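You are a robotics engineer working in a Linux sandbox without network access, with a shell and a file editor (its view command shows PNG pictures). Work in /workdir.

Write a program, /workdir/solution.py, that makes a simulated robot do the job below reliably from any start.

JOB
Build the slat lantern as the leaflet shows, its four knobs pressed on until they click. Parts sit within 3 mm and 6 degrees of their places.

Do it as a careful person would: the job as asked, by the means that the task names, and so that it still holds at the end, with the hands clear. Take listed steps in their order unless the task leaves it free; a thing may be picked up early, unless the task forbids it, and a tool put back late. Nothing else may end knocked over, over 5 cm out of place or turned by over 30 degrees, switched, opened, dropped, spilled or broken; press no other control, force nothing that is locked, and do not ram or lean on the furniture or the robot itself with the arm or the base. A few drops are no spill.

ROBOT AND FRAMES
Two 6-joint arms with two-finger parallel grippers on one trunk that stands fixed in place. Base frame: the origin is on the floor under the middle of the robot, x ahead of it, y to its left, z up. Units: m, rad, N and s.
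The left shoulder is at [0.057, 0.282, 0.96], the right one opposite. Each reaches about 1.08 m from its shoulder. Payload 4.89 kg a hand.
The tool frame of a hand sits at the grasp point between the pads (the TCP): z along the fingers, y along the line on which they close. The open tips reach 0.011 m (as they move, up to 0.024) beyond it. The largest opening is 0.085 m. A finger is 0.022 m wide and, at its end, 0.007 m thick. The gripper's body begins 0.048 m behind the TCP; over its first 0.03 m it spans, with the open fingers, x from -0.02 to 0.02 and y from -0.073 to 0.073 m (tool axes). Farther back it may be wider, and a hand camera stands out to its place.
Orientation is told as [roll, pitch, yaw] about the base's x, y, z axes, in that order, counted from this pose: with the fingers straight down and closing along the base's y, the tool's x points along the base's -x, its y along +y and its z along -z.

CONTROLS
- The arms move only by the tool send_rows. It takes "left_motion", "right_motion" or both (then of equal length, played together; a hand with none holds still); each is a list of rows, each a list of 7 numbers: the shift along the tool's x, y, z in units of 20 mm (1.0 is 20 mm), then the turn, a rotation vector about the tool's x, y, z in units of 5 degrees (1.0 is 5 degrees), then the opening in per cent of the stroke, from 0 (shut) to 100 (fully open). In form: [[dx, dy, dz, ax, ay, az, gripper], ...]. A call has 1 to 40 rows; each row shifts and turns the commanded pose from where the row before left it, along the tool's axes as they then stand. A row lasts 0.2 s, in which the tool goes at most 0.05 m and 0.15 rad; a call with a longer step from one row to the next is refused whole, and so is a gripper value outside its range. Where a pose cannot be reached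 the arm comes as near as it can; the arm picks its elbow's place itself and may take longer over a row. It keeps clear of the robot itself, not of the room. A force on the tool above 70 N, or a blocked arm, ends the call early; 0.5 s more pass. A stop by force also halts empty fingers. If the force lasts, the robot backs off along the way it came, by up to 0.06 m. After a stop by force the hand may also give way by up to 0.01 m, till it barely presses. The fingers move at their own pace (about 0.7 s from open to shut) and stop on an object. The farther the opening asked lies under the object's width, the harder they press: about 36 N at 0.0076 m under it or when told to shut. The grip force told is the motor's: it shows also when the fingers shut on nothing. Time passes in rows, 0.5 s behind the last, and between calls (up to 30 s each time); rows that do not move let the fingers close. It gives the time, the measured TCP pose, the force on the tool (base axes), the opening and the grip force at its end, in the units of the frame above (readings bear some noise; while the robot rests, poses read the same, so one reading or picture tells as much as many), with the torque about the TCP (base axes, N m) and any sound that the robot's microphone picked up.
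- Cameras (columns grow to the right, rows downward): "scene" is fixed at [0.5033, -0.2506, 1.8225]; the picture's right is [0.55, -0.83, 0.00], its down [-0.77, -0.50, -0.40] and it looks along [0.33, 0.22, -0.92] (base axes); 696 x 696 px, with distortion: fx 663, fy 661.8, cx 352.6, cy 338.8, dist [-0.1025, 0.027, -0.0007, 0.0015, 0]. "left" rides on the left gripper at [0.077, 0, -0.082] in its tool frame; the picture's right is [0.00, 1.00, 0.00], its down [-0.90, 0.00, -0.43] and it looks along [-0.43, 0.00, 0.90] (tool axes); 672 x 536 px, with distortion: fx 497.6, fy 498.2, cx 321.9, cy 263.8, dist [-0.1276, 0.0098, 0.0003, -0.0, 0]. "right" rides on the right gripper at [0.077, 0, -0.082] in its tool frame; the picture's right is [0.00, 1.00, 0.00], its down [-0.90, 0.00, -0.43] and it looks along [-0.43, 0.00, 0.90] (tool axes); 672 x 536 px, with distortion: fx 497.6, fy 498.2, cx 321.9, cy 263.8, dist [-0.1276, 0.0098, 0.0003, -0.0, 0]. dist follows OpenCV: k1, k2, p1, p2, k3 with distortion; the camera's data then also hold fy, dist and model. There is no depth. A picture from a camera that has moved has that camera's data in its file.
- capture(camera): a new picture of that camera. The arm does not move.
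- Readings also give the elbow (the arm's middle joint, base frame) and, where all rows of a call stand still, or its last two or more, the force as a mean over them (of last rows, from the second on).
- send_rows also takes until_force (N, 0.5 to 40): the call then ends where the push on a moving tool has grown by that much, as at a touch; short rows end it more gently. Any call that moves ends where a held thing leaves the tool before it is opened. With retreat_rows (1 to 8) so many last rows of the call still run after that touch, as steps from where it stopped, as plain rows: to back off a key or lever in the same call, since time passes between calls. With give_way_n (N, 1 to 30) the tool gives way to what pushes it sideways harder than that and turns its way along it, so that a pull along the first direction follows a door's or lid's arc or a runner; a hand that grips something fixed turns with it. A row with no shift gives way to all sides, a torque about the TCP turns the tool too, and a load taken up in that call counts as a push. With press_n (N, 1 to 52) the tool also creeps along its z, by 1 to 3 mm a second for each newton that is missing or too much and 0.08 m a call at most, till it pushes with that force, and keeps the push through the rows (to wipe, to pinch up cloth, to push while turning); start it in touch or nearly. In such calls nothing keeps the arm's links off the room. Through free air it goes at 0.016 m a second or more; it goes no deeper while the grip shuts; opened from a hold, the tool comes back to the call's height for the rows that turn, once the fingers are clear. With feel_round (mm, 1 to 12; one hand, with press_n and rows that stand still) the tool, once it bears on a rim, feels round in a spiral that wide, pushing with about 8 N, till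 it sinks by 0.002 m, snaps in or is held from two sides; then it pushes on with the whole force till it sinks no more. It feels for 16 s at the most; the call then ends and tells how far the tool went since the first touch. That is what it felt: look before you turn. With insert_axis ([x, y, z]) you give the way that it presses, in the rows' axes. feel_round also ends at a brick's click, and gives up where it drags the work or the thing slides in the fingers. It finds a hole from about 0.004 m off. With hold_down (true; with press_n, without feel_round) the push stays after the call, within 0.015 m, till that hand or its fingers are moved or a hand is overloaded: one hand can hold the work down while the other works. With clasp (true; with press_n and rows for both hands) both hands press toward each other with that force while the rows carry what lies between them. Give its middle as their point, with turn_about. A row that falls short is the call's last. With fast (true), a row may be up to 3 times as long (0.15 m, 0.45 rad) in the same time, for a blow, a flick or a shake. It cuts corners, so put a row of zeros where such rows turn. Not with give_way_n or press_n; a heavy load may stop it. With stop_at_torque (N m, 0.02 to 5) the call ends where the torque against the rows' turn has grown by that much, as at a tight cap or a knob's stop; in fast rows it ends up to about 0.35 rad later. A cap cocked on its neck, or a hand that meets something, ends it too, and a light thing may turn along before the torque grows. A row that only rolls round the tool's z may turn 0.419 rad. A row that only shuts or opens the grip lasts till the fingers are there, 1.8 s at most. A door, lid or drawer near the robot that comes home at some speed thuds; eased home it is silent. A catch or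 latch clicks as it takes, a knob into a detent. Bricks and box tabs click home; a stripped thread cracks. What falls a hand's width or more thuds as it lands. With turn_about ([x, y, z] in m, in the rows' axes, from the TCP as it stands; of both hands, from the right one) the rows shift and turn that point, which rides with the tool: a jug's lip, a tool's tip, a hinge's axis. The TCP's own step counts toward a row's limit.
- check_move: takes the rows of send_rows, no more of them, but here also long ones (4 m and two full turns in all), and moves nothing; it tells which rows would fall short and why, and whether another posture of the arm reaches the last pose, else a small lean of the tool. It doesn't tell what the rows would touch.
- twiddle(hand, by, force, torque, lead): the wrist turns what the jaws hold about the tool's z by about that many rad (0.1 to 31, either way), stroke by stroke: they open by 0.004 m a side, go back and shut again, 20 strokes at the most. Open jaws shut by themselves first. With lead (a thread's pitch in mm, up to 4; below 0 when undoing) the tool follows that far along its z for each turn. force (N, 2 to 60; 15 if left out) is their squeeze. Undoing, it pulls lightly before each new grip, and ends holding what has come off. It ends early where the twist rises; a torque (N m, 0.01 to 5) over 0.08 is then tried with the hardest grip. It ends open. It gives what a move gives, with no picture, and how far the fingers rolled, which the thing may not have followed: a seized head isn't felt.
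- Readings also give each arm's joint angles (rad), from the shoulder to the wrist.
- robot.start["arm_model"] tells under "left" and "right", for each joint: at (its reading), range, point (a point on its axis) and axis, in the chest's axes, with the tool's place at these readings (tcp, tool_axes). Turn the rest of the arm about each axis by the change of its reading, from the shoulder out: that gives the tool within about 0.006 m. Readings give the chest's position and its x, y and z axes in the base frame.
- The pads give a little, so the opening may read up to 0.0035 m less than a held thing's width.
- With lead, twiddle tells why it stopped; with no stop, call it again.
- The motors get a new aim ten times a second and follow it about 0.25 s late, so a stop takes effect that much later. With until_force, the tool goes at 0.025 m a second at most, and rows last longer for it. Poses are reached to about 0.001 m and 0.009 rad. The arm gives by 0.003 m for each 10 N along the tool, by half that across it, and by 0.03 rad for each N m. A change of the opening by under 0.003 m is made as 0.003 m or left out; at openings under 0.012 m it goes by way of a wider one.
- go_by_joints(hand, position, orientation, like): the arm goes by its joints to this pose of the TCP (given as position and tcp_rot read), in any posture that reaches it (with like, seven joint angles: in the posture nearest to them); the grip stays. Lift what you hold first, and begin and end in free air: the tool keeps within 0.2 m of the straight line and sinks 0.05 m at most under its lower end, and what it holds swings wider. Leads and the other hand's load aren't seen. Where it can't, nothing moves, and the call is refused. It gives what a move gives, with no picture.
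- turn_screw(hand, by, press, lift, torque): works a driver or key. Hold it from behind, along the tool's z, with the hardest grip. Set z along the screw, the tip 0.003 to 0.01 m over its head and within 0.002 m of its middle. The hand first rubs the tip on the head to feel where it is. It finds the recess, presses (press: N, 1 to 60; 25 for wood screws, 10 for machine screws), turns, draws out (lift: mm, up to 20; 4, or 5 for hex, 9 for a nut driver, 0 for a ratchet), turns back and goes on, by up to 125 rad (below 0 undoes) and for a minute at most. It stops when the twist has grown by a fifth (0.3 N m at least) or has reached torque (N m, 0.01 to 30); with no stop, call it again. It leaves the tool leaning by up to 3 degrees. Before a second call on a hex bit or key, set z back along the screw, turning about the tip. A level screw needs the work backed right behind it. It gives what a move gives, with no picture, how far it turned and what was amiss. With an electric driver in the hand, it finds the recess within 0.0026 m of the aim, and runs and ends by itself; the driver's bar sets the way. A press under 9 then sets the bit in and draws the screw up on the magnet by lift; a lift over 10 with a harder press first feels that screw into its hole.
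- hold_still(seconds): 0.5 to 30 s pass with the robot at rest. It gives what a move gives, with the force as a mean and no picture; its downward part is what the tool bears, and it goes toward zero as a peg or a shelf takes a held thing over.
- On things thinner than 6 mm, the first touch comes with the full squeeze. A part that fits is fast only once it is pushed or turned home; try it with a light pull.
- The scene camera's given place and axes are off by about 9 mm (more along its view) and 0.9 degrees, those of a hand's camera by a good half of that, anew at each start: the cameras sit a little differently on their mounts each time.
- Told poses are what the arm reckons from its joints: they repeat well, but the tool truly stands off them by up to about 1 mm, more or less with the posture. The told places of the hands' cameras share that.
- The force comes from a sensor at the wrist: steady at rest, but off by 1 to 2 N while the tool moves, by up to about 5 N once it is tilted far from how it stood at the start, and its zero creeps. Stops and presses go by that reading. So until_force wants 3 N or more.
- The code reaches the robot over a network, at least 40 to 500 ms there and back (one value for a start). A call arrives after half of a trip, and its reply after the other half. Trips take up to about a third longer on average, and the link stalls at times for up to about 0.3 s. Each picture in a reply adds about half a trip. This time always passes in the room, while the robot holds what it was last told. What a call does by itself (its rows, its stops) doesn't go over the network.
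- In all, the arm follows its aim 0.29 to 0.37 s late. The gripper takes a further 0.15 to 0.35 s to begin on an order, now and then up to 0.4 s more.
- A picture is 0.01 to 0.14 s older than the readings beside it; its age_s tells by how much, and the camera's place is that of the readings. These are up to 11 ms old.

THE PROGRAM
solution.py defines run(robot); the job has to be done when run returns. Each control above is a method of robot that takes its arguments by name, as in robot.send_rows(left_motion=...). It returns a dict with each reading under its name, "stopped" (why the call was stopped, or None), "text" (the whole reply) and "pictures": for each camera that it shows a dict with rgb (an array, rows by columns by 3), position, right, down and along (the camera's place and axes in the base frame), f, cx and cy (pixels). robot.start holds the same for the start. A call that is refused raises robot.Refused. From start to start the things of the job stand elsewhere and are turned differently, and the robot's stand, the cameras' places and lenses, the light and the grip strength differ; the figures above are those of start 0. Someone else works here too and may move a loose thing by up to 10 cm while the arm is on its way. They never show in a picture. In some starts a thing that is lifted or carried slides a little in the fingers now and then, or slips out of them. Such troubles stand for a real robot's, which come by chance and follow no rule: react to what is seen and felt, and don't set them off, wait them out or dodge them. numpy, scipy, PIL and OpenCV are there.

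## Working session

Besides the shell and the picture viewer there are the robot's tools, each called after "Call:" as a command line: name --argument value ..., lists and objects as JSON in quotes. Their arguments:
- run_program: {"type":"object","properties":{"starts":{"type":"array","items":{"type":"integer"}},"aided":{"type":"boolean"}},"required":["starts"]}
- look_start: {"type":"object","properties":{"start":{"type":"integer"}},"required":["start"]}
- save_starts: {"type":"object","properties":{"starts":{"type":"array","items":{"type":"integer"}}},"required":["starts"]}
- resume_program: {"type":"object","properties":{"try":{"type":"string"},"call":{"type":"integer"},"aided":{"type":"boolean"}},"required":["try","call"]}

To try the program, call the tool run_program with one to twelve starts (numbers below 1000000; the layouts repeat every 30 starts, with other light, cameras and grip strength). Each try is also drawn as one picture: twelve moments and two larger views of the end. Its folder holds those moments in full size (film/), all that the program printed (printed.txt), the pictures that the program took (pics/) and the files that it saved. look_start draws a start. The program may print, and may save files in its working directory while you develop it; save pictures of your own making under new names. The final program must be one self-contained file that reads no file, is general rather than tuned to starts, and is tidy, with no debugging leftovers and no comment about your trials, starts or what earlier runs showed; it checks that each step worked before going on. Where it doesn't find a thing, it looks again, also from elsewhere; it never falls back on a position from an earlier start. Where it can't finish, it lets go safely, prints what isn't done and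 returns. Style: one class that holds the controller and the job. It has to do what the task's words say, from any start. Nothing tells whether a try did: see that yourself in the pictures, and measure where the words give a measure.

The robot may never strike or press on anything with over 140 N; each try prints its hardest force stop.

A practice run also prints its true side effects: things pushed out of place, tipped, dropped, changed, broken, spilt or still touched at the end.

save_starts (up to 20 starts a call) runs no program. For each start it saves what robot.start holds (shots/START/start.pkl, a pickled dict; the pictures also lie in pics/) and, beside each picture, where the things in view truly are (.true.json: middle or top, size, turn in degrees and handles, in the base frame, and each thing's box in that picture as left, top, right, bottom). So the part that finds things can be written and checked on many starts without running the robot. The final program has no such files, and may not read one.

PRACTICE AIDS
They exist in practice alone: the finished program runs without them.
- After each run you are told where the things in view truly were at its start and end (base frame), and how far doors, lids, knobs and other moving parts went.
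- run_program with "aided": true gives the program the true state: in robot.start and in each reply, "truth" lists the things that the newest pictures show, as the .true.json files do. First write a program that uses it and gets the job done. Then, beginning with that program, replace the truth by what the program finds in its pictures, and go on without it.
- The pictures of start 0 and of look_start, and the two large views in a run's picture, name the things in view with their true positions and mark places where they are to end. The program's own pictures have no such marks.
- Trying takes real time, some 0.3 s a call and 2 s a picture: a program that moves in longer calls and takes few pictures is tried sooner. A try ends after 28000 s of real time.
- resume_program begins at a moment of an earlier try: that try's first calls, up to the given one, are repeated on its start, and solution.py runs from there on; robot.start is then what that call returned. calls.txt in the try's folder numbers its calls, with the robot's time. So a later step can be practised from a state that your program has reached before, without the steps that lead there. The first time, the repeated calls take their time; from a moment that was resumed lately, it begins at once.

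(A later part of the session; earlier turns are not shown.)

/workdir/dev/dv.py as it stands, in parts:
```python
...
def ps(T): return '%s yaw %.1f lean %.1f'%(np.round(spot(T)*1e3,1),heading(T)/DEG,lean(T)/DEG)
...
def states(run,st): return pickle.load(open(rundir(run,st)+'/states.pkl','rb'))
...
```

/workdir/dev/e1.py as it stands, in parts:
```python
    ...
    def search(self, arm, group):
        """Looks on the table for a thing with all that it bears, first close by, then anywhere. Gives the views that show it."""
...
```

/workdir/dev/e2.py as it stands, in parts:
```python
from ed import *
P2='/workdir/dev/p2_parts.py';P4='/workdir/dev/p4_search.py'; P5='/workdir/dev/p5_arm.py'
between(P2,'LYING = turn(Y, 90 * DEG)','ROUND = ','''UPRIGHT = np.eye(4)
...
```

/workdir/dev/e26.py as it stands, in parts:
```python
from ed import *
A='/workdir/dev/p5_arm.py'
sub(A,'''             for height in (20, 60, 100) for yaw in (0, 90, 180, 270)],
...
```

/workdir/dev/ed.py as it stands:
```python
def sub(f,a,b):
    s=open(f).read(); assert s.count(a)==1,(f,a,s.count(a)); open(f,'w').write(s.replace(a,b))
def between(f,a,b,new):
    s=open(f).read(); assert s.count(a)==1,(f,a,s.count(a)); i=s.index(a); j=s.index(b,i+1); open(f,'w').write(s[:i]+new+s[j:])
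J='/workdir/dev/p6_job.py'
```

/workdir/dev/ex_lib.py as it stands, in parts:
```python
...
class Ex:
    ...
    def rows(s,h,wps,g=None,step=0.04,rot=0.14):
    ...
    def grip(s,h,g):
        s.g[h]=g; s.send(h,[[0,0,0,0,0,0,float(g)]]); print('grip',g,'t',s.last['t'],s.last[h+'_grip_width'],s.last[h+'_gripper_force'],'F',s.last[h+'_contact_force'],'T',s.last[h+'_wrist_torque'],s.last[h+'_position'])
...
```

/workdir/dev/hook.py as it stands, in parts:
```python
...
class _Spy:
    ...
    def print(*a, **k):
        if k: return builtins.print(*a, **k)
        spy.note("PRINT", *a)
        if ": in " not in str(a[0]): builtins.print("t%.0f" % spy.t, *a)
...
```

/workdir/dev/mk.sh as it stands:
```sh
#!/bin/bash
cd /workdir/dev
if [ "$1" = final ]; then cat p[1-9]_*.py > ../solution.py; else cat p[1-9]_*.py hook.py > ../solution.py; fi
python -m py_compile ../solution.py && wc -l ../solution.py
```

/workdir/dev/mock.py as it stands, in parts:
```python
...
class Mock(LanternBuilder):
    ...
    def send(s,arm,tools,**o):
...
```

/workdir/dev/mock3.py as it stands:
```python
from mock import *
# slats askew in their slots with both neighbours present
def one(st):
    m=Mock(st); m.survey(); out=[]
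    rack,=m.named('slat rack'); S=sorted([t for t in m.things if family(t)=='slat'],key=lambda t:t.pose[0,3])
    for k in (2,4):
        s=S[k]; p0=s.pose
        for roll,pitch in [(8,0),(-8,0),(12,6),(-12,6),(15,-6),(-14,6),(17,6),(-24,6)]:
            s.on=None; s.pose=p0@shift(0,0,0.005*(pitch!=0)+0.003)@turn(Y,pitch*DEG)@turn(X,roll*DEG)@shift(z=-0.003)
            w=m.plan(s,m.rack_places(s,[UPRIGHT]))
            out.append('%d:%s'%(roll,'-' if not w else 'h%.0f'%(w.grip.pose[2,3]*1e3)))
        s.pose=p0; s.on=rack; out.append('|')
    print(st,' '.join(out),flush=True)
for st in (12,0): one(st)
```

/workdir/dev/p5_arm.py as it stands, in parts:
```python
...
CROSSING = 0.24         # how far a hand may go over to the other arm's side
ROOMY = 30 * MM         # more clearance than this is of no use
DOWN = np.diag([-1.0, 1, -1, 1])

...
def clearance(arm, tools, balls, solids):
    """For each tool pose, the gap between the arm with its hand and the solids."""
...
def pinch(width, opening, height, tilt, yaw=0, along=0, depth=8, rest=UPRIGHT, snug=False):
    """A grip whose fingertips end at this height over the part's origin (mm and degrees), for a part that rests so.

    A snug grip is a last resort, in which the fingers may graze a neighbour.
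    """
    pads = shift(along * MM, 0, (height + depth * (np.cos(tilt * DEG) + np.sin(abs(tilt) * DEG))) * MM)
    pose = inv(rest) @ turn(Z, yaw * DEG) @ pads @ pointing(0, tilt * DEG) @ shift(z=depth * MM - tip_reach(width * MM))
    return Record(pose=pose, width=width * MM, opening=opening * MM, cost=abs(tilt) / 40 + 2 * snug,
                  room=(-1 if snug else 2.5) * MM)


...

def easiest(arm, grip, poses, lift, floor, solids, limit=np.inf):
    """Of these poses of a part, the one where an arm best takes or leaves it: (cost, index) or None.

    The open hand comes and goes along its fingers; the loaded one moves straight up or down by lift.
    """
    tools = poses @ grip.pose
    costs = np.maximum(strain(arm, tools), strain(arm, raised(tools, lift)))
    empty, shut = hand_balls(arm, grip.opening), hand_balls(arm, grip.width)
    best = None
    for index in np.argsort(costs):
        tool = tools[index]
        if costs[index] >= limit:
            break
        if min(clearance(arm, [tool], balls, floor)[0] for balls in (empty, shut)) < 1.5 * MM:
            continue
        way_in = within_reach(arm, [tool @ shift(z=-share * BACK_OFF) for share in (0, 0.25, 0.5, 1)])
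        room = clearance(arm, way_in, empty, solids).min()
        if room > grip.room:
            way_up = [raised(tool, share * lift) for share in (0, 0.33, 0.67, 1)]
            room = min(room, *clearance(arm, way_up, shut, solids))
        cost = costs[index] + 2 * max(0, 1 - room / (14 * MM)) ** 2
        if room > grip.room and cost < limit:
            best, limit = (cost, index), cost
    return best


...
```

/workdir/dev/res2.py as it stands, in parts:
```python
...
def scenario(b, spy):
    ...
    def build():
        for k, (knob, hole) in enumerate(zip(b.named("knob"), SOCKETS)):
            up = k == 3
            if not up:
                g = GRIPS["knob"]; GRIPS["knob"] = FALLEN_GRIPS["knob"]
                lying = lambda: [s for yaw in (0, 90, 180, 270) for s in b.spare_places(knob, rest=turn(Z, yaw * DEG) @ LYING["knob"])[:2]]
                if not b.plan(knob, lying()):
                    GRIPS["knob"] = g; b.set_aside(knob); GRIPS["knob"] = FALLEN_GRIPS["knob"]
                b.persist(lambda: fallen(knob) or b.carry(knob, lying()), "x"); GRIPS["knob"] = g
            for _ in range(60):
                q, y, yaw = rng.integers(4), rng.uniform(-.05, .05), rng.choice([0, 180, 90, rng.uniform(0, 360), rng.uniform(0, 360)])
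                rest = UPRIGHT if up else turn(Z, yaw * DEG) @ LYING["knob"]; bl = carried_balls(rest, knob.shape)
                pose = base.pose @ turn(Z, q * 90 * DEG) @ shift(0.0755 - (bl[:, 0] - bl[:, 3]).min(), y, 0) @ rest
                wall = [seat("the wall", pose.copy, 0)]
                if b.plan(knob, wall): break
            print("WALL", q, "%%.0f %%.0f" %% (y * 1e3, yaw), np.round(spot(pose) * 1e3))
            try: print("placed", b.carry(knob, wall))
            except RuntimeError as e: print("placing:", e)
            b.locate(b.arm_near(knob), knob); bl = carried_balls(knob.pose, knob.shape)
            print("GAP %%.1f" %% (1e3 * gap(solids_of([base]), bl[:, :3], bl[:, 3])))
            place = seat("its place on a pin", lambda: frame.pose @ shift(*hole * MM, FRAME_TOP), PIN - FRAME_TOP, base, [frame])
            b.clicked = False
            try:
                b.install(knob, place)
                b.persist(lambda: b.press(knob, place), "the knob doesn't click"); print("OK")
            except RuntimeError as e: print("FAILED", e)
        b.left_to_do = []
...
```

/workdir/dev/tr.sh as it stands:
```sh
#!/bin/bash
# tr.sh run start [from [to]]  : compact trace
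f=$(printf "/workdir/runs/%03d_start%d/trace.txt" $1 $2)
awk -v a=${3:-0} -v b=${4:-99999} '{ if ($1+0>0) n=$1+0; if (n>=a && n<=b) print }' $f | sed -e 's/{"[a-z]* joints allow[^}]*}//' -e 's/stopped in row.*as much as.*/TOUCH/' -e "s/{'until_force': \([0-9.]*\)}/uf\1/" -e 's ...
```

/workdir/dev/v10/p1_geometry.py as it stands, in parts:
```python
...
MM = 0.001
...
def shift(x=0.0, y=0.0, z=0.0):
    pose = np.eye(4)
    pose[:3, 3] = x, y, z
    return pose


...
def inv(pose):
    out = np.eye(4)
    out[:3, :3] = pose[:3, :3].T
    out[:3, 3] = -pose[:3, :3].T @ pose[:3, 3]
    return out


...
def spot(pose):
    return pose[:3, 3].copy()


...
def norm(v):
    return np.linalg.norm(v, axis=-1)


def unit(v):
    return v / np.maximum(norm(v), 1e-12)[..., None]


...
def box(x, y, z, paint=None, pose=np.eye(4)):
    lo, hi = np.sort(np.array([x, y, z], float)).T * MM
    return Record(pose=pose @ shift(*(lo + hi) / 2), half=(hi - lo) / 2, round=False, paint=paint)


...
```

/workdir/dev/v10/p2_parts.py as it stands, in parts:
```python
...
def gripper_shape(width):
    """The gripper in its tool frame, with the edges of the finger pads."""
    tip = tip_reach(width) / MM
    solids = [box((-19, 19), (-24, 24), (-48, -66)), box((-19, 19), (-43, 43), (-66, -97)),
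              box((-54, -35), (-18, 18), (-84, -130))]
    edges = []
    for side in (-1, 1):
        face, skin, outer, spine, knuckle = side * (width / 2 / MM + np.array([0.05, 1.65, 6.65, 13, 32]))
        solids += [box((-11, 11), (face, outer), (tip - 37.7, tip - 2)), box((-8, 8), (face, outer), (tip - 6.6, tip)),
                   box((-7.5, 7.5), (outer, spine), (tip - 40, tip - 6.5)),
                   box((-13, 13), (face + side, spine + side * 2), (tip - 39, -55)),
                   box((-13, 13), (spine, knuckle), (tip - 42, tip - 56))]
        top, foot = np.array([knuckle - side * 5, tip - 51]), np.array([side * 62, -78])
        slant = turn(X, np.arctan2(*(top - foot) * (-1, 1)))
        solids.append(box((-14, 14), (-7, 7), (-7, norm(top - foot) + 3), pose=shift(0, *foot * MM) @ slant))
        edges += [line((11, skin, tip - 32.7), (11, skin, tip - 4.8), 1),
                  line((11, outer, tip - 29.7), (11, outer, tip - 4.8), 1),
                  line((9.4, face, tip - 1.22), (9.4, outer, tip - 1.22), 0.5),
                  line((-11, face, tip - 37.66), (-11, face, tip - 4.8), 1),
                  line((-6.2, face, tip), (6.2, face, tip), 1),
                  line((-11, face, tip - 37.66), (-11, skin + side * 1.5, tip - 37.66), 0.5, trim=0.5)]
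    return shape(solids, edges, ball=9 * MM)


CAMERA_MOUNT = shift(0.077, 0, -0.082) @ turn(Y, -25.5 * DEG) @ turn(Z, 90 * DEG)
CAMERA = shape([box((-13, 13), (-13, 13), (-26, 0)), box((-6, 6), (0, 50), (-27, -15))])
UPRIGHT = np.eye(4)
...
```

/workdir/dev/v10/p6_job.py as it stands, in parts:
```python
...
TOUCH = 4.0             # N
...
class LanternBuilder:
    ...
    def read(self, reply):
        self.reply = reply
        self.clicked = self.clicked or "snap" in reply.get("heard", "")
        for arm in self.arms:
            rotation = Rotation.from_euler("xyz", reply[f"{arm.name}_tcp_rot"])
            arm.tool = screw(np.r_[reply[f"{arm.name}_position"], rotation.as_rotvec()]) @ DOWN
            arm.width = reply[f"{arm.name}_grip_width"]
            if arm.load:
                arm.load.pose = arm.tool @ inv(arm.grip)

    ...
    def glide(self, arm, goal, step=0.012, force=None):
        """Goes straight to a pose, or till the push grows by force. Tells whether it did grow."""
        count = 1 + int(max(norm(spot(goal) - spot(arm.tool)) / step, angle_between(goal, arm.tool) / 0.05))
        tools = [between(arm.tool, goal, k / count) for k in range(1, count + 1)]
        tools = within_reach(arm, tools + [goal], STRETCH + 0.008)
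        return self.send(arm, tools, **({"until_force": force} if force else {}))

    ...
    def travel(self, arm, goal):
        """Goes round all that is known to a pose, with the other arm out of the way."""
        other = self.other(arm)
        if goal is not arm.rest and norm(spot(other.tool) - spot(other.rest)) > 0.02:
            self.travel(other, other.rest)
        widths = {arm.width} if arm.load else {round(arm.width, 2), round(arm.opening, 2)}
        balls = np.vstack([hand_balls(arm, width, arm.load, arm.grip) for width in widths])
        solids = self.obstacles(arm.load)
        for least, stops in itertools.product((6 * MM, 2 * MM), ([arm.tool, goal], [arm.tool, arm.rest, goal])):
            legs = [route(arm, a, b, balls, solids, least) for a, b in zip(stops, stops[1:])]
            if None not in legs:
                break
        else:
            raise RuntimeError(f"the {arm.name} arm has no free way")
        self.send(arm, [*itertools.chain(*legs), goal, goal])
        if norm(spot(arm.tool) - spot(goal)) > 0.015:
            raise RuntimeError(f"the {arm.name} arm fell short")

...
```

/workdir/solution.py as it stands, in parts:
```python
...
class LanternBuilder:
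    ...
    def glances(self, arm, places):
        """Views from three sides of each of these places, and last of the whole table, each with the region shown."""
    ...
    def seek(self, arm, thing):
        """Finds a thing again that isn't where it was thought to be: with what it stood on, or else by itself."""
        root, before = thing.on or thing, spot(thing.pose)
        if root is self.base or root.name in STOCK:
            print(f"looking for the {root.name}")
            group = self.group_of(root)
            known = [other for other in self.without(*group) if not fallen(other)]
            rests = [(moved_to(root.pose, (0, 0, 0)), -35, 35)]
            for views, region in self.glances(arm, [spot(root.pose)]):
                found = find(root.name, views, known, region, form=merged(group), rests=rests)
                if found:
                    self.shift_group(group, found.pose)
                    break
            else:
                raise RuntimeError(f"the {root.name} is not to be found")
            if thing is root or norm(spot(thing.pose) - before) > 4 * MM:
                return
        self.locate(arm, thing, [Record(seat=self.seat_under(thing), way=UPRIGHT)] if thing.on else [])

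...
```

```bash
cd /workdir/dev; cat > e27.py <<'EOF'
from ed import *
A='/workdir/dev/p5_arm.py'; P='/workdir/dev/p2_parts.py'
sub(P,"box((-54, -35), (-18, 18), (-84, -130))","box((-57, -39), (-21, 21), (-81, -123))")
sub(P,"box((-13, 13), (-13, 13), (-26, 0))","box((-14.5, 14.5), (-14.5, 14.5), (-28, 1))")
sub(A,'''room=(-1 if snug else 2.5) * MM)''','''graze=3.5 * MM * snug)''')
sub(A,'''in which the fingers may graze a neighbour''','''in which the pads may graze a neighbour''')
sub(A,'''ROOMY = 30 * MM         # more clearance than this is of no use
''','''TIGHT = 2.5 * MM        # the least clearance of a hand at a grip
ROOMY = 30 * MM         # more clearance than this is of no use
''')
sub(A,'''def easiest(arm''','''def slimmed(balls, by):
    """The balls of a hand, with those of its pads made smaller."""
    return balls - np.outer(balls[:, 2] > -15 * MM, (0, 0, 0, by))


def easiest(arm''')
sub(A,'''        room = clearance(arm, way_in, empty, solids).min()
        if room > grip.room:''','''        room = clearance(arm, way_in, slimmed(empty, grip.graze), solids).min()
        if room > TIGHT:''')
sub(A,"*clearance(arm, way_up, shut, solids))","*clearance(arm, way_up, slimmed(shut, grip.graze), solids))")
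sub(A,"if room > grip.room and cost","if room > TIGHT and cost")
sub(J,'''        self.send(arm, [*itertools.chain(*legs), goal, goal])
        if norm(spot(arm.tool) - spot(goal)) > 0.015:
''','''        path = [arm.tool, *itertools.chain(*legs)]
        self.send(arm, [*path[1:], goal, goal])
        if arm.force > 3 * TOUCH:
            self.send(arm, [arm.tool @ inv(goal) @ pose for pose in path[:-7:-1]])
            raise RuntimeError(f"the {arm.name} hand met something")
        if norm(spot(arm.tool) - spot(goal)) > 0.015:
''')
sub(J,'''            arm.width = reply[f"{arm.name}_grip_width"]
''','''            arm.width, arm.force = reply[f"{arm.name}_grip_width"], norm(reply[f"{arm.name}_contact_force"])
''')
EOF
python e27.py; grep -n "def norm" -A3 p1_geometry.py; python - <<'EOF'
import glob,re,numpy as np,ast
F=[]
for f in glob.glob('/workdir/runs/0[12]*/trace.txt'):
    for l in open(f):
        m=re.search(r'travel rows.* F (\[[^\]]*\])',l)
        if m: F.append((np.linalg.norm(ast.literal_eval(m[1])),f[14:27],l[:12]))
F.sort(reverse=True); print(len(F),F[:10])
EOF
(time OMP_NUM_THREADS=1 timeout 560 python mock.py > ../tmp/mock2.txt) 2>&1 | grep real; diff <(sed 's/: [0-9]*s cpu [0-9]*s//' ../tmp/mock.txt) <(sed 's/: [0-9]*s cpu [0-9]*s//' ../tmp/mock2.txt)
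```

```text
77:def norm(v):
78-    return np.linalg.norm(v, axis=-1)
79-
80-
10243 [(np.float64(48.18806906278773), '016_start12/t', '84 t136 R br'), (np.float64(47.90417518338042), '017_start12/t', '83 t133 R br'), (np.float64(42.320444232072994), '017_start15/t', '315 t593 R b'), (np.float64(42.15424059332584), '017_start23/t', '327 t650 R b'), (np.float64(41.05959084063064), '014_start8/tr', '194 t342 R b'), (np.float64(38.69496091224282), '014_start1/tr', '528 t928 R b'), (np.float64(25.053143515335556), '028_start121/', '194 t332 R i'), (np.float64(22.91222381175603), '016_start29/t', '100 t213 R b'), (np.float64(13.561710806531748), '027_start112/', '115 t247 R i'), (np.float64(13.420506696842708), '027_start112/', '117 t249 R i')]
real	2m45.176s
3c3
< 2 [base -169 39] ddR10 dpR10 [slat -79 9] [slat -39 0] ysL10 [slat 119 -9] tsR10 kkR10 kkR20 
---
> 2 [base -169 39] ddR10 dpR10 [slat -79 9] [slat -39 0] ysL10 [slat 119 -9] tsR10 kkR10 kkR10 kkR20 
6c6
< 5 [base -149 19] kkL0* [slat -39 9] ysL10 [slat 39 -9] kkL10 
---
> 5 [base -149 19] kkL0* [slat -39 9] ysL10 [slat 39 -9] kkR10 kkL10 
9c9
< 8 [base -109 -60] ddL40 cpR10 dpR20 kkR10 kkR30 
---
> 8 [base -109 -60] ddL40 cpR10 dpR10 kkR10 kkR30 
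12c12
< 11 [base -69 -50] kkL0* cpR10 [post -69 -20] dpR10 [post 69 20] [slat -69 9] [slat 69 -9] kkR10 kkR30 kkR10 
---
> 11 [base -69 -50] kkL0* cpR10 [post -69 -20] dpR10 [post 69 20] [slat -69 9] [slat 69 -9] kkR10 kkR30 
16,17c16,17
< 15 [base -59 49] cpR10 dpR20 ysL10 ysL10 
< 16 [base -119 -50] kkL10* ddR40 dpR10 kkR40 
---
> 15 [base -59 49] cpR10 [post -69 0] kkR0* dpR10 [post 69 0] ysL10 ysL10 
> 16 [base -119 -50] kkL20* ddR40 dpR10 kkR40 
19c19
< 18 [base -109 -70] kkR0* ddR40 cpR10 dpR20 [slat -19 19] [slat 19 -19] kkR30 
---
> 18 [base -109 -70] kkL10* ddR40 cpR10 dpR20 [slat -19 19] [slat 19 -19] kkR30 
```

```bash
cd /workdir/dev; W=170 ./tr.sh 28 121 172 206 | grep -v "refit\|LOOK"; echo; W=170 ./tr.sh 27 112 106 122 | grep -v "refit\|LOOK"
```

```text
172 t298 R install/bring/step/carry/put/steer r2 p [676.9,90.0,906.3] F [0.3,-0.2,-0.3] w 24.1 
173 t300 R install/bring/step/carry/put r4 uf4.0 p [676.8,90.2,898.3] F [0.1,-0.1,0.4] w 24.1 
175 t301 R install/bring/step/carry/put/steer r2 p [677.9,89.8,897.7] F [0.1,-0.1,0.1] w 24.1 
176 t303 R install/bring/step/carry/put/lower/meets r5 uf4.0 p [678.0,90.0,889.5] F [0.3,-0.4,0.4] w 24.1 
177 t304 R install/bring/step/carry/put/lower/meets r3 uf4.0 p [677.9,89.8,882.1] F [0.4,-0.3,0.4] w 24.1 
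178 t306 R install/bring/step/carry/put/lower/meets r5 uf4.0 p [677.9,89.7,877.8] F [0.5,0.0,1.0] w 24.1 TOUCH {'TOUCH
179 t308 R install/bring/step/carry/put/let_go/set_opening r1 p [677.9,89.7,877.8] F [0.7,0.2,0.8] w 39.9 
180 t310 R install/bring/step/carry/put/let_go/back_off r7 p [677.9,89.9,948.4] F [0.2,-0.2,0.2] w 39.9 
181 t312 R install/bring/step/carry/sits/peer/travel r8 p [716.0,51.8,989.0] F [0.1,0.0,-0.1] w 39.9 
PRINT door post: in the front right socket
 TAKE door post right w24 tilt 10->10 the front left socket cost 0.8
183 t316 R install/bring/step/carry/take/take/reach_for/travel r11 p [902.2,-105.3,944.9] F [-0.1,-0.2,-0.2] w 39.9 
185 t318 R install/bring/step/carry/take/take/reach_for r4 p [906.6,-104.5,920.5] F [-0.2,-0.6,0.2] w 39.9 
186 t320 R install/bring/step/carry/take/take/reach_for r6 uf6.0 p [910.0,-105.5,900.6] F [0.0,-0.7,0.3] w 39.9 
188 t322 R install/bring/step/carry/take/take/reach_for r6 uf6.0 p [914.0,-104.5,876.4] F [-0.1,-0.3,0.4] w 39.9 
190 t324 R install/bring/step/carry/take/take/reach_for r2 p [915.1,-104.9,876.5] F [-0.2,-0.2,0.2] w 39.9 
191 t325 R install/bring/step/carry/take/take/shut_on/set_opening r1 p [915.1,-104.9,876.5] F [-0.2,-0.7,0.3] w 24.1 
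192 t327 R install/bring/step/carry/take/take r6 p [915.0,-105.0,905.3] F [-0.3,-0.7,-0.5] w 24.1 
 fit_load door post d [-1.92,-0.02,-0.15] [0.0,0.92,-0.06] sup 0.68/77 0.79/77 0.79/77
194 t332 R install/bring/step/carry/put/travel r13 p [780.9,61.4,920.7] F [-2.1,-1.8,24.9] w 24.1 
 fit_load door post d [-0.0,0.0,0.0] [0.0,0.0,0.0] sup 0.18/75 0.30/76 0.47/79
196 t334 R install/bring/step/carry/put/check_load r6 p [781.7,60.4,956.0] F [-0.3,-0.8,-0.3] w 24.1 
 fit_load door post d [5.11,-2.46,-24.81] [-1.16,-2.44,0.18] sup 0.23/150 0.32/157 0.41/157 0.46/154 0.80/157 0.74/159 0.32/150 0.43/160 0.36/157 0.58/159 0.32/158 0.40/1
198 t343 R install/bring/step/carry/put/steer r6 p [782.2,60.2,931.7] F [-0.2,-0.4,0.2] w 24.1 
199 t344 R install/bring/step/carry/put r4 uf4.0 p [781.8,58.9,922.5] F [0.1,-0.6,0.1] w 24.1 
201 t346 R install/bring/step/carry/put/steer r2 p [782.0,59.9,922.4] F [-0.1,-0.6,0.2] w 24.1 
202 t348 R install/bring/step/carry/put/lower/meets r5 uf4.0 p [782.3,60.6,915.1] F [0.5,-0.5,0.3] w 24.1 
203 t349 R install/bring/step/carry/put/lower/meets r3 uf4.0 p [782.0,60.1,906.6] F [0.0,-0.3,0.2] w 24.1 
204 t350 R install/bring/step/carry/put/lower/meets r5 uf4.0 p [782.3,60.4,904.1] F [0.5,0.1,0.9] w 24.1 TOUCH {'TOUCH
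205 t352 R install/bring/step/carry/put/let_go/set_opening r1 p [782.4,60.4,904.1] F [-0.3,-0.5,0.7] w 39.9 
206 t354 R install/bring/step/carry/put/let_go/back_off r7 p [773.0,62.2,973.8] F [0.1,-0.3,-0.4] w 39.9 

106 t227 R install/bring/step/carry/take/take/reach_for r4 p [979.7,-160.6,849.1] F [0.8,-0.7,-1.2] w 58.1 
107 t229 R install/bring/step/carry/take/take/reach_for r6 uf6.0 p [984.6,-156.5,829.3] F [0.9,-0.5,-1.7] w 58.1 
109 t232 R install/bring/step/carry/take/take/reach_for r6 uf6.0 p [990.7,-149.6,806.8] F [0.3,-1.1,-1.2] w 58.1 
111 t235 R install/bring/step/carry/take/take/reach_for r2 p [990.4,-149.7,806.1] F [1.0,-0.8,-1.2] w 58.1 
112 t237 R install/bring/step/carry/take/take/shut_on/set_opening r1 p [990.4,-149.7,806.2] F [0.8,-0.3,-1.0] w 37.7 
113 t239 R install/bring/step/carry/take/take r4 p [990.5,-149.8,818.5] F [0.5,-0.4,-2.3] w 37.7 
 fit_load candle d [0.19,0.56,0.3] [0.24,-0.27,0.03] sup 0.59/31 0.60/31 0.59/31
PRINT DROP candle row 17/19 [717.0,-5.0,862.0]
115 t247 R install/bring/step/carry/put/travel r22 p [719.2,-5.5,869.0] F [1.2,-5.8,12.2] w 0.0 
116 t248 R install/bring/step/carry/put/travel r1 p [719.3,-5.5,869.1] F [1.2,-5.6,12.0] w 0.0 
117 t249 R install/bring/step/carry/put/travel r1 p [719.3,-5.5,869.0] F [1.1,-5.7,12.1] w 0.0 
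118 t252 R install/bring/step/carry/put/travel/let_go/set_opening r1 p [719.0,-5.5,869.2] F [0.4,-0.5,-1.1] w 58.5 
119 t254 R install/bring/step/carry/put/travel/let_go/back_off r7 p [696.2,-12.8,927.8] F [0.5,-0.4,-1.9] w 58.5 
PRINT the candle has slipped out of the fingers
PRINT looking for the candle
120 t258 R install/bring/step/carry/locate/glances/peer/travel r11 p [735.4,-10.9,959.9] F [-0.7,-1.1,-0.9] w 85.3 
122 t262 R install/bring/step/carry/locate/glances/peer/travel r11 p [734.8,5.9,959.9] F [-0.1,-1.2,-0.4] w 85.3 
```

```bash
cd /workdir/dev; cat > e28.py <<'EOF'
from ed import *
between(J,'''        path = [arm.tool, *itertools.chain(*legs)]''','''            raise RuntimeError(f"the {arm.name} arm fell short")''','''        self.send(arm, [*itertools.chain(*legs), goal, goal])
        if norm(arm.force) > 3 * TOUCH:
            self.glide(arm, shift(*0.025 * unit(arm.force)) @ arm.tool)
            if not arm.load:    # a part that has slid down in the fingers meets its seat early
                raise RuntimeError(f"the {arm.name} hand met something")
        elif norm(spot(arm.tool) - spot(goal)) > 0.015:
''')
sub(J,'''norm(reply[f"{arm.name}_contact_force"])''','''np.array(reply[f"{arm.name}_contact_force"])''')
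EOF
python e28.py; python - <<'EOF'
import glob,re,numpy as np,ast
F=[]
for f in glob.glob('/workdir/runs/02*/trace.txt'):
    for l in open(f):
        m=re.search(r'(\S*) rows \d+  p.* F (\[[^\]]*\])',l)
        if m: F.append((round(float(np.linalg.norm(ast.literal_eval(m[2])))),f[14:26],l.split()[0],'/'.join(m[1].split('/')[-3:])))
F.sort(reverse=True); print(len(F))
for f in F[:40]: print(*f)
EOF
```

```text
13084
25 028_start121 194 carry/put/travel
14 027_start112 115 carry/put/travel
13 027_start112 117 carry/put/travel
13 027_start112 116 carry/put/travel
12 027_start117 868 take/shut_on/set_opening
11 026_start102 513 take/shut_on/set_opening
10 028_start122 238 glances/peer/travel
10 027_start117 680 take/shut_on/set_opening
10 027_start117 409 take/shut_on/set_opening
9 028_start121 293 take/shut_on/set_opening
9 027_start119 494 take/shut_on/set_opening
9 027_start118 435 take/shut_on/set_opening
9 027_start118 355 take/shut_on/set_opening
8 027_start119 476 take/shut_on/set_opening
8 027_start117 867 take/reach_for/glide
8 027_start117 356 take/shut_on/set_opening
8 027_start117 1086 take/shut_on/set_opening
8 027_start116 556 take/shut_on/set_opening
8 026_start98/ 27 slide/shove/glide
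8 024_start95/ 89 put/steer/glide
7 028_start131 726 take/shut_on/set_opening
7 027_start117 898 take/shut_on/set_opening
7 027_start110 177 take/take/glide
7 027_start110 176 take/shut_on/set_opening
7 027_start110 175 take/reach_for/glide
7 027_start110 170 take/reach_for/glide
7 027_start110 168 take/reach_for/travel
7 026_start98/ 28 slide/shove/set_opening
7 024_start95/ 94 let_go/back_off/glide
7 024_start95/ 93 put/let_go/set_opening
7 024_start95/ 88 put/steer/glide
7 024_start95/ 87 put/steer/glide
7 024_start95/ 86 put/steer/glide
7 024_start95/ 84 carry/put/travel
6 028_start126 56 slide/shove/set_opening
6 028_start126 55 slide/shove/glide
6 028_start125 446 take/shut_on/set_opening
6 028_start122 38 slide/shove/glide
6 028_start120 901 take/shut_on/set_opening
6 028_start120 882 take/take/glide
```

```bash
cd /workdir/dev; W=170 ./tr.sh 28 122 228 250 | grep -v "refit\|LOOK"; ls ../runs/028_start122
```

```text
228 t426 L install/bring/step/carry/take/take/reach_for r5 uf6.0 p [857.2,103.8,817.8] F [-0.3,0.3,0.2] w 13.9 
230 t429 L install/bring/step/carry/take/take/reach_for r7 uf6.0 p [856.5,102.7,792.8] F [-0.4,0.8,0.2] w 13.9 
232 t431 L install/bring/step/carry/take/take/reach_for r2 p [857.3,104.1,792.7] F [0.0,0.9,0.0] w 13.9 
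233 t433 L install/bring/step/carry/take/take/shut_on/set_opening r1 p [857.3,104.0,792.7] F [-0.2,0.6,0.2] w 5.9 
234 t435 L install/bring/step/carry/take/take r5 p [857.4,104.0,814.6] F [-0.5,0.4,-0.3] w 5.9 
 fit_load red slat d [0.41,-0.34,0.1] [-0.41,0.07,0.08] sup 0.94/31
236 t442 L install/bring/step/carry/put/travel r29 p [675.7,-55.1,965.3] F [-0.2,0.6,0.1] w 5.9 
 fit_load red slat d [-0.11,-0.01,0.05] [-0.03,0.15,-0.05] sup 0.90/31
PRINT looking for the base
238 t451 L install/bring/step/carry/put/seek/glances/peer/travel r29 p [743.3,6.8,944.0] F [1.3,1.0,10.0] w 5.9 
240 t456 L install/bring/step/carry/put/seek/glances/peer/travel r19 p [671.2,-51.9,946.7] F [-0.2,0.0,-0.2] w 5.9 
242 t460 L install/bring/step/carry/put/seek/glances/peer/travel r12 p [734.0,-81.5,960.0] F [0.1,0.5,-0.3] w 5.9 
244 t466 L install/bring/step/carry/put/travel r16 p [620.7,-54.6,965.9] F [0.1,0.5,0.1] w 5.9 
 fit_load red slat d [-0.02,-0.32,0.18] [-0.63,0.05,0.01] sup 0.95/31
246 t468 L install/bring/step/carry/put/steer r2 p [621.9,-54.5,966.1] F [0.0,0.7,0.1] w 5.9 
247 t470 L install/bring/step/carry/put/steer r2 p [621.9,-54.5,966.1] F [0.1,0.8,0.2] w 5.9 
248 t471 L install/bring/step/carry/put/steer r2 p [621.9,-54.5,966.1] F [0.0,0.6,0.3] w 5.9 
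249 t472 L install/bring/step/carry/put/steer r2 p [621.5,-53.8,965.7] F [-0.2,0.5,0.2] w 5.9 
250 t475 L install/bring/step/carry/put r9 uf4.0 p [621.0,-54.1,936.1] F [0.4,0.3,0.0] w 5.9 
calls.txt
film.png
moves.pkl
printed.txt
solution.py
trace.txt
```

```bash
cd /workdir/dev; cat > e29.py <<'EOF'
from ed import *
sub(J,'''self.glances(arm, [spot(root.pose)]):''','''self.glances(arm, [np.r_[spot(root.pose)[:2], max(map(top_height, group))]]):''')
EOF
python e29.py; awk 'length>120' p[1-6]_*.py; ./mk.sh && python res2.py 1 && python -m py_compile ../solution.py
```

```text
2377 ../solution.py
```

Call:
resume_program --try "029_start127" --call 583

```text
start 127: the program ran to its end; ended at 1395 s after 96 calls; force stops 0; side effects: lantern knob on the floor; picture: runs/033_start127/film.png
truly, at the start (base frame, m): lantern base middle [0.888, -0.135, 0.754], turned -175.0 degrees; candle dish middle [0.723, -0.388, 0.75], turned -78.0 degrees; pillar candle middle [0.835, -0.563, 0.775], turned -30.0 degrees; corner post middle [0.858, -0.276, 0.83], turned -80.0 degrees; corner post middle [0.736, -0.298, 0.83], turned 10.0 degrees; door post middle [0.919, -0.265, 0.83], turned -80.0 degrees; door post middle [0.797, -0.287, 0.83], turned 100.0 degrees; red slat middle [0.8, 0.048, 0.765], turned -92.0 degrees; red slat middle [0.676, 0.052, 0.765], turned -92.0 degrees; red slat middle [0.893, 0.045, 0.765], turned -92.0 degrees; yellow slat middle [0.738, 0.05, 0.765], turned -92.0 degrees; yellow slat middle [0.924, 0.044, 0.765], turned -92.0 degrees; yellow slat middle [0.831, 0.047, 0.765], turned -92.0 degrees; teal slat middle [0.707, 0.051, 0.765], turned -92.0 degrees; teal slat middle [0.862, 0.046, 0.765], turned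 -92.0 degrees; teal slat middle [0.769, 0.049, 0.765], turned -92.0 degrees
truly, at the end (base frame, m): lantern base middle [0.7, -0.103, 0.754], turned -174.0 degrees; candle dish middle [0.7, -0.104, 0.773], turned -27.0 degrees; pillar candle middle [0.7, -0.104, 0.803], turned 6.0 degrees; corner post middle [0.749, -0.043, 0.832], turned -173.0 degrees; corner post middle [0.761, -0.152, 0.832], turned 96.0 degrees; door post middle [0.64, -0.055, 0.832], turned 6.0 degrees; door post middle [0.651, -0.164, 0.832], turned 6.0 degrees; red slat middle [0.755, -0.097, 0.787], turned -84.0 degrees; red slat middle [0.706, -0.158, 0.787], turned 6.0 degrees; red slat middle [0.695, -0.049, 0.787], turned 6.0 degrees; yellow slat middle [0.706, -0.159, 0.826], turned -174.0 degrees; yellow slat middle [0.694, -0.049, 0.826], turned 6.0 degrees; yellow slat middle [0.756, -0.098, 0.826], turned -84.0 degrees; teal slat middle [0.707, -0.158, 0.865], turned 6.0 degrees; teal slat middle [0.756, -0.097, 0.865], turned 96.0 degrees; lantern top middle [0.7, -0.103, 0.917], turned -84.0 degrees
t1204 WALL 2 -47 90 [608. -54. 751.]
t1262 looking for the knob
t1320 placing: the knob is not to be found
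t1320 looking for the knob
t1375 CRASH ['build', 'build', 'locate']
t1375 Stopped: the knob is not to be found
t1395 Not done: dish, candle, corner post, door post, corner post, door post, red slat, yellow slat, teal slat, red slat, yellow slat, teal slat, red slat, yellow slat, teal slat, frame, knob, knob's click, knob, knob's click, knob, knob's click, knob, knob's click
end t1395 calls 96 pics 35 cpu 53
```

```bash
cd /workdir/dev; W=150 ./tr.sh 33 127 29 62 | grep -v "refit [bfcd]"; cat t51.py; python - <<'EOF'
from dv import *
S=states(33,127); print([ps(P) for n,P,i in S[0]['before'] if n=='table'])
EOF
```

```text
29 LOOK#6 right carry/sits/peer
 refit knob d [0.0,-0.18,-0.07] [0.0,-0.0,-0.47] sup 0.96/68
 refit knob d [-0.01,-0.0,-0.01] [0.01,-0.0,-0.06] sup 0.96/68
PRINT WALL 2 -47 90 [608. -54. 751.]
 TAKE knob right w24 tilt 15->60 the wall cost 1.8
30 t1215 R carry/take/take/reach_for/travel r25 p [826.2,-557.8,836.7] F [-0.2,-0.1,0.2] w 37.6 
31 LOOK#7 right carry/take/take/reach_for
 refit knob d [-0.03,0.13,0.04] [0.0,0.0,0.93] sup 0.96/70
32 t1218 R carry/take/take/reach_for r4 p [832.1,-558.0,813.2] F [0.2,-0.1,0.6] w 37.6 
33 t1220 R carry/take/take/reach_for r6 uf6.0 p [837.8,-558.2,792.8] F [-0.6,-0.1,1.2] w 37.6 
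34 LOOK#8 right carry/take/take/reach_for
 refit knob d [-0.34,-0.14,0.17] [0.0,0.0,-0.14] sup 0.88/72
35 t1223 R carry/take/take/reach_for r6 uf6.0 p [843.4,-557.5,768.6] F [-0.7,0.2,0.7] w 37.6 
36 LOOK#9 right carry/take/take/reach_for
 refit knob d [0.08,0.32,0.1] [0.0,0.0,-0.01] sup 0.96/73
37 t1225 R carry/take/take/reach_for r2 p [843.5,-557.6,769.7] F [0.1,0.3,1.0] w 37.6 
38 t1227 R carry/take/take/shut_on/set_opening r1 p [843.5,-557.5,769.6] F [-0.2,0.1,0.2] w 24.0 
39 t1229 R carry/take/take r4 p [843.9,-557.5,781.1] F [-0.1,0.5,0.0] w 24.0 
40 LOOK#10 right carry/take/take
 fit_load knob d [-0.16,0.33,-0.2] [0.2,0.0,-0.08] sup 0.98/35
41 t1239 R carry/put/travel r40 p [594.2,-67.4,895.2] F [0.0,-0.6,1.9] w 24.0 
42 t1242 R carry/put/travel r9 p [593.8,-68.0,772.5] F [-0.2,-0.4,2.0] w 24.0 
43 LOOK#11 right carry/put
 fit_load knob d [-0.22,-0.02,-0.12] [-0.06,-0.01,0.0] sup 0.93/35
44 t1244 R carry/put r4 uf4.0 p [593.8,-67.9,764.5] F [-0.4,-0.8,2.4] w 24.0 
45 LOOK#12 right carry/put
46 t1246 R carry/put/lower/meets r5 uf4.0 p [593.6,-68.0,761.4] F [0.3,-0.6,2.0] w 24.0 TOUCH {'TOUCH
47 t1248 R carry/put/let_go/set_opening r1 p [593.6,-68.0,761.4] F [-0.1,-0.6,2.0] w 36.0 {'heard': 'thud,thud'}
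48 t1250 R carry/put/let_go/back_off r7 p [532.9,-74.6,795.9] F [0.3,-0.5,2.1] w 36.0 {'heard': 'thud'}
49 t1253 R carry/sits/peer/travel r9 p [578.0,-74.7,831.9] F [-0.2,-0.5,0.3] w 36.0 
50 LOOK#13 right carry/sits/peer
 refit knob d [0.0,-0.0,-0.0] [0.0,0.0,0.0] sup 0.12/86 0.24/85
51 t1257 R carry/sits/peer/travel r8 p [569.7,-132.3,919.5] F [0.8,-0.3,0.3] w 36.0 
52 LOOK#14 right carry/sits/peer
 refit knob d [0.0,0.0,0.0] [0.0,0.0,0.0] sup 0.14/173 0.22/104
53 t1262 R carry/sits/peer/travel r15 p [575.1,-38.8,830.9] F [-0.4,-0.3,1.2] w 36.0 
54 LOOK#15 right carry/sits/peer
 refit knob d [0.0,0.0,0.0] [0.0,0.0,0.0] sup 0.16/279 0.22/170
PRINT looking for the knob
55 t1266 R carry/locate/glances/peer/travel r12 p [621.2,-63.3,960.3] F [0.1,-0.5,0.7] w 84.8 
56 LOOK#16 right carry/locate/glances/peer
57 t1270 R carry/locate/glances/peer/travel r11 p [620.7,-45.9,959.8] F [0.1,0.1,-0.4] w 84.8 
58 LOOK#17 right carry/locate/glances/peer
59 t1274 R carry/locate/glances/peer/travel r11 p [607.0,-39.9,960.1] F [0.1,-0.2,0.2] w 84.8 
60 LOOK#18 right carry/locate/glances/peer
 FOUND knob None 0.24/174
61 t1288 R carry/locate/glances/peer/travel r30 p [853.8,-583.6,962.2] F [0.4,-0.5,0.5] w 84.8 
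62 LOOK#19 right carry/locate/glances/peer
from dv import *
# full pictures: t51.py run st:k ...
run=int(sys.argv[1]); ims=[]
for a in sys.argv[2:]:
    st,k=map(int,a.split(':')); v,T=state(run,st,k); im=draw(v,T,1,.85); cv2.putText(im,f'{st}#{k}',(5,25),0,.8,(255,0,255),2); ims.append(im)
mosaic(ims,3,'../tmp/a.png',.75)
['[ 609.7 -128.7  740. ] yaw -0.0 lean 0.0']
```

```bash
cd /workdir/dev; sed -i 's/if b.plan(knob, wall): break/if pose[0, 3] > 0.65 and b.plan(knob, wall): break/' res2.py; ./mk.sh && python res2.py 1 && python -m py_compile ../solution.py
```

```text
2377 ../solution.py
```

Call:
resume_program --try "029_start127" --call 583

```text
start 127: the program ran to its end; ended at 2044 s after 442 calls; force stops 0; side effects: none; picture: runs/034_start127/film.png
truly, at the start (base frame, m): lantern base middle [0.888, -0.135, 0.754], turned -175.0 degrees; candle dish middle [0.723, -0.388, 0.75], turned -78.0 degrees; pillar candle middle [0.835, -0.563, 0.775], turned -30.0 degrees; corner post middle [0.858, -0.276, 0.83], turned -80.0 degrees; corner post middle [0.736, -0.298, 0.83], turned 10.0 degrees; door post middle [0.919, -0.265, 0.83], turned -80.0 degrees; door post middle [0.797, -0.287, 0.83], turned 100.0 degrees; red slat middle [0.8, 0.048, 0.765], turned -92.0 degrees; red slat middle [0.676, 0.052, 0.765], turned -92.0 degrees; red slat middle [0.893, 0.045, 0.765], turned -92.0 degrees; yellow slat middle [0.738, 0.05, 0.765], turned -92.0 degrees; yellow slat middle [0.924, 0.044, 0.765], turned -92.0 degrees; yellow slat middle [0.831, 0.047, 0.765], turned -92.0 degrees; teal slat middle [0.707, 0.051, 0.765], turned -92.0 degrees; teal slat middle [0.862, 0.046, 0.765], turned -92.0 degrees; teal slat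 middle [0.769, 0.049, 0.765], turned -92.0 degrees
truly, at the end (base frame, m): lantern base middle [0.7, -0.103, 0.754], turned -174.0 degrees; candle dish middle [0.7, -0.103, 0.773], turned -26.0 degrees; pillar candle middle [0.7, -0.103, 0.803], turned 6.0 degrees; corner post middle [0.749, -0.042, 0.832], turned -173.0 degrees; corner post middle [0.761, -0.152, 0.832], turned 96.0 degrees; door post middle [0.64, -0.054, 0.832], turned 7.0 degrees; door post middle [0.652, -0.164, 0.832], turned 6.0 degrees; red slat middle [0.756, -0.097, 0.787], turned -84.0 degrees; red slat middle [0.706, -0.158, 0.787], turned 6.0 degrees; red slat middle [0.695, -0.048, 0.787], turned 7.0 degrees; yellow slat middle [0.707, -0.158, 0.826], turned -174.0 degrees; yellow slat middle [0.694, -0.049, 0.826], turned 6.0 degrees; yellow slat middle [0.756, -0.097, 0.826], turned -84.0 degrees; teal slat middle [0.707, -0.157, 0.865], turned 6.0 degrees; teal slat middle [0.756, -0.097, 0.865], turned 96.0 degrees; lantern top middle [0.7, -0.103, 0.917], turned -84.0 degrees
t1198 WALL 3 29 180 [ 740. -198.  752.]
t1239 placed True
t1239 looking for the knob
t1254 GAP -0.1
t1446 OK
t1495 WALL 3 -10 0 [ 699. -179.  751.]
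t1546 placed True
t1546 looking for the knob
t1560 GAP -0.3
t1675 OK
t1724 WALL 3 30 0 [ 739. -175.  752.]
t1766 placed True
t1766 looking for the knob
t1781 GAP 0.0
t1896 OK
t1896 WALL 3 46 174 [ 756. -184.  741.]
t1939 placed True
t1939 looking for the knob
t1954 GAP 0.1
t2038 OK
t2044 The lantern is built.
end t2044 calls 442 pics 121 cpu 131
```

```bash
cd /workdir/dev; grep "FOUND\|PRINT\|TAKE" ../runs/034_start127/trace.txt | cut -c1-130; cat > fmax.py <<'EOF'
import glob,re,numpy as np,ast,sys
F=[]
for f in glob.glob('/workdir/runs/%03d*/trace.txt'%int(sys.argv[1])):
    for l in open(f):
        m=re.search(r'(\S*) rows \d+ (?!.*press_n).* F (\[[^\]]*\])',l)
        if m: F.append((round(float(np.linalg.norm(ast.literal_eval(m[2])))),f[14:26],l.split()[0],'/'.join(m[1].split('/')[-3:])))
for f in sorted(F,reverse=True)[:6]: print(*f)
EOF
python fmax.py 34
```

```text
     TAKE knob right w22 tilt 30->60 a spare place cost 0.9
PRINT WALL 3 29 180 [ 740. -198.  752.]
     TAKE knob right w24 tilt 35->35 the wall cost 3.6
PRINT placed True
PRINT looking for the knob
     FOUND knob ([739.7, -197.9, 749.6], 'z', [-0.13, 0.99, 0.0], 'x', [-0.0, 0.0, -1.0]) 0.96/105
PRINT GAP -0.1
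     TAKE knob right w24 tilt 35->35 a spare place cost 3.6
     TAKE knob right w22 tilt 60->30 a spare place cost 0.8
     TAKE knob right w22 tilt 0->0 its place on a pin cost 1.0
PRINT knob: in its place on a pin
PRINT OK
     TAKE knob right w22 tilt 30->60 a spare place cost 0.9
PRINT WALL 3 -10 0 [ 699. -179.  751.]
     TAKE knob right w22 tilt 50->50 the wall cost 2.2
PRINT placed True
PRINT looking for the knob
     FOUND knob ([699.3, -178.4, 751.6], 'z', [0.12, -0.99, 0.0], 'x', [0.0, -0.0, -1.0]) 0.93/57
PRINT GAP -0.3
     TAKE knob right w22 tilt 50->40 a spare place cost 2.2
     TAKE knob right w22 tilt 0->0 its place on a pin cost 1.0
PRINT knob: in its place on a pin
PRINT OK
     TAKE knob right w22 tilt 30->60 a spare place cost 0.9
PRINT WALL 3 30 0 [ 739. -175.  752.]
     TAKE knob right w22 tilt 50->50 the wall cost 2.1
PRINT placed True
PRINT looking for the knob
     FOUND knob ([738.8, -174.4, 750.6], 'z', [0.11, -0.99, 0.0], 'x', [0.0, -0.0, -1.0]) 0.90/84
PRINT GAP 0.0
     TAKE knob right w22 tilt 50->40 a spare place cost 2.1
     TAKE knob right w22 tilt 0->0 its place on a pin cost 1.0
PRINT knob: in its place on a pin
PRINT OK
PRINT WALL 3 46 174 [ 756. -184.  741.]
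     TAKE knob right w22 tilt 30->30 the wall cost 3.3
PRINT placed True
PRINT looking for the knob
     FOUND knob ([756.3, -183.4, 739.0], 'z', [-0.0, -0.0, 1.0], 'x', [1.0, -0.0, 0.0]) 0.96/86
PRINT GAP 0.1
     TAKE knob right w22 tilt 30->30 its place on a pin cost 4.1
PRINT knob: in its place on a pin
PRINT OK
PRINT The lantern is built.
4 034_start127 61 take/shut_on/set_opening
3 034_start127 86 take/take/glide
3 034_start127 85 take/shut_on/set_opening
3 034_start127 84 take/reach_for/glide
3 034_start127 82 take/reach_for/glide
3 034_start127 80 take/reach_for/glide
```

```bash
cd /workdir/dev; (OMP_NUM_THREADS=1 python mock3.py > ../tmp/m3.txt 2>&1; OMP_NUM_THREADS=1 python t75.py 0 50 > ../tmp/t75.txt 2>&1) & 
cd /workdir/dev; ./mk.sh final; cp ../solution.py ../tmp/final_a.py; python -m pyflakes ../solution.py 2>&1 | head; df -h /workdir | tail -1; sed -n 1,30p ../solution.py
```

```text
2281 ../solution.py
python3.13: No module named pyflakes
/dev/vda        252G  3.0G   79G   4% /
"""Builds the slat lantern with two arms, guided by the hand cameras and by touch."""
import functools
import itertools
from types import SimpleNamespace as Record

import cv2
import numpy as np
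from scipy.spatial.transform import Rotation

MM = 0.001
DEG = np.pi / 180
X, Y, Z = np.eye(3)


# ---------------------------------------------------------------- poses (4 x 4 matrices)

def shift(x=0.0, y=0.0, z=0.0):
    pose = np.eye(4)
    pose[:3, 3] = x, y, z
    return pose


def turn(axis, angle):
    pose = np.eye(4)
    pose[:3, :3] = cv2.Rodrigues(np.asarray(axis, float) * angle)[0]
    return pose


def screw(twist):
    """The pose of a shift (first three numbers) and a rotation vector (last three)."""
```

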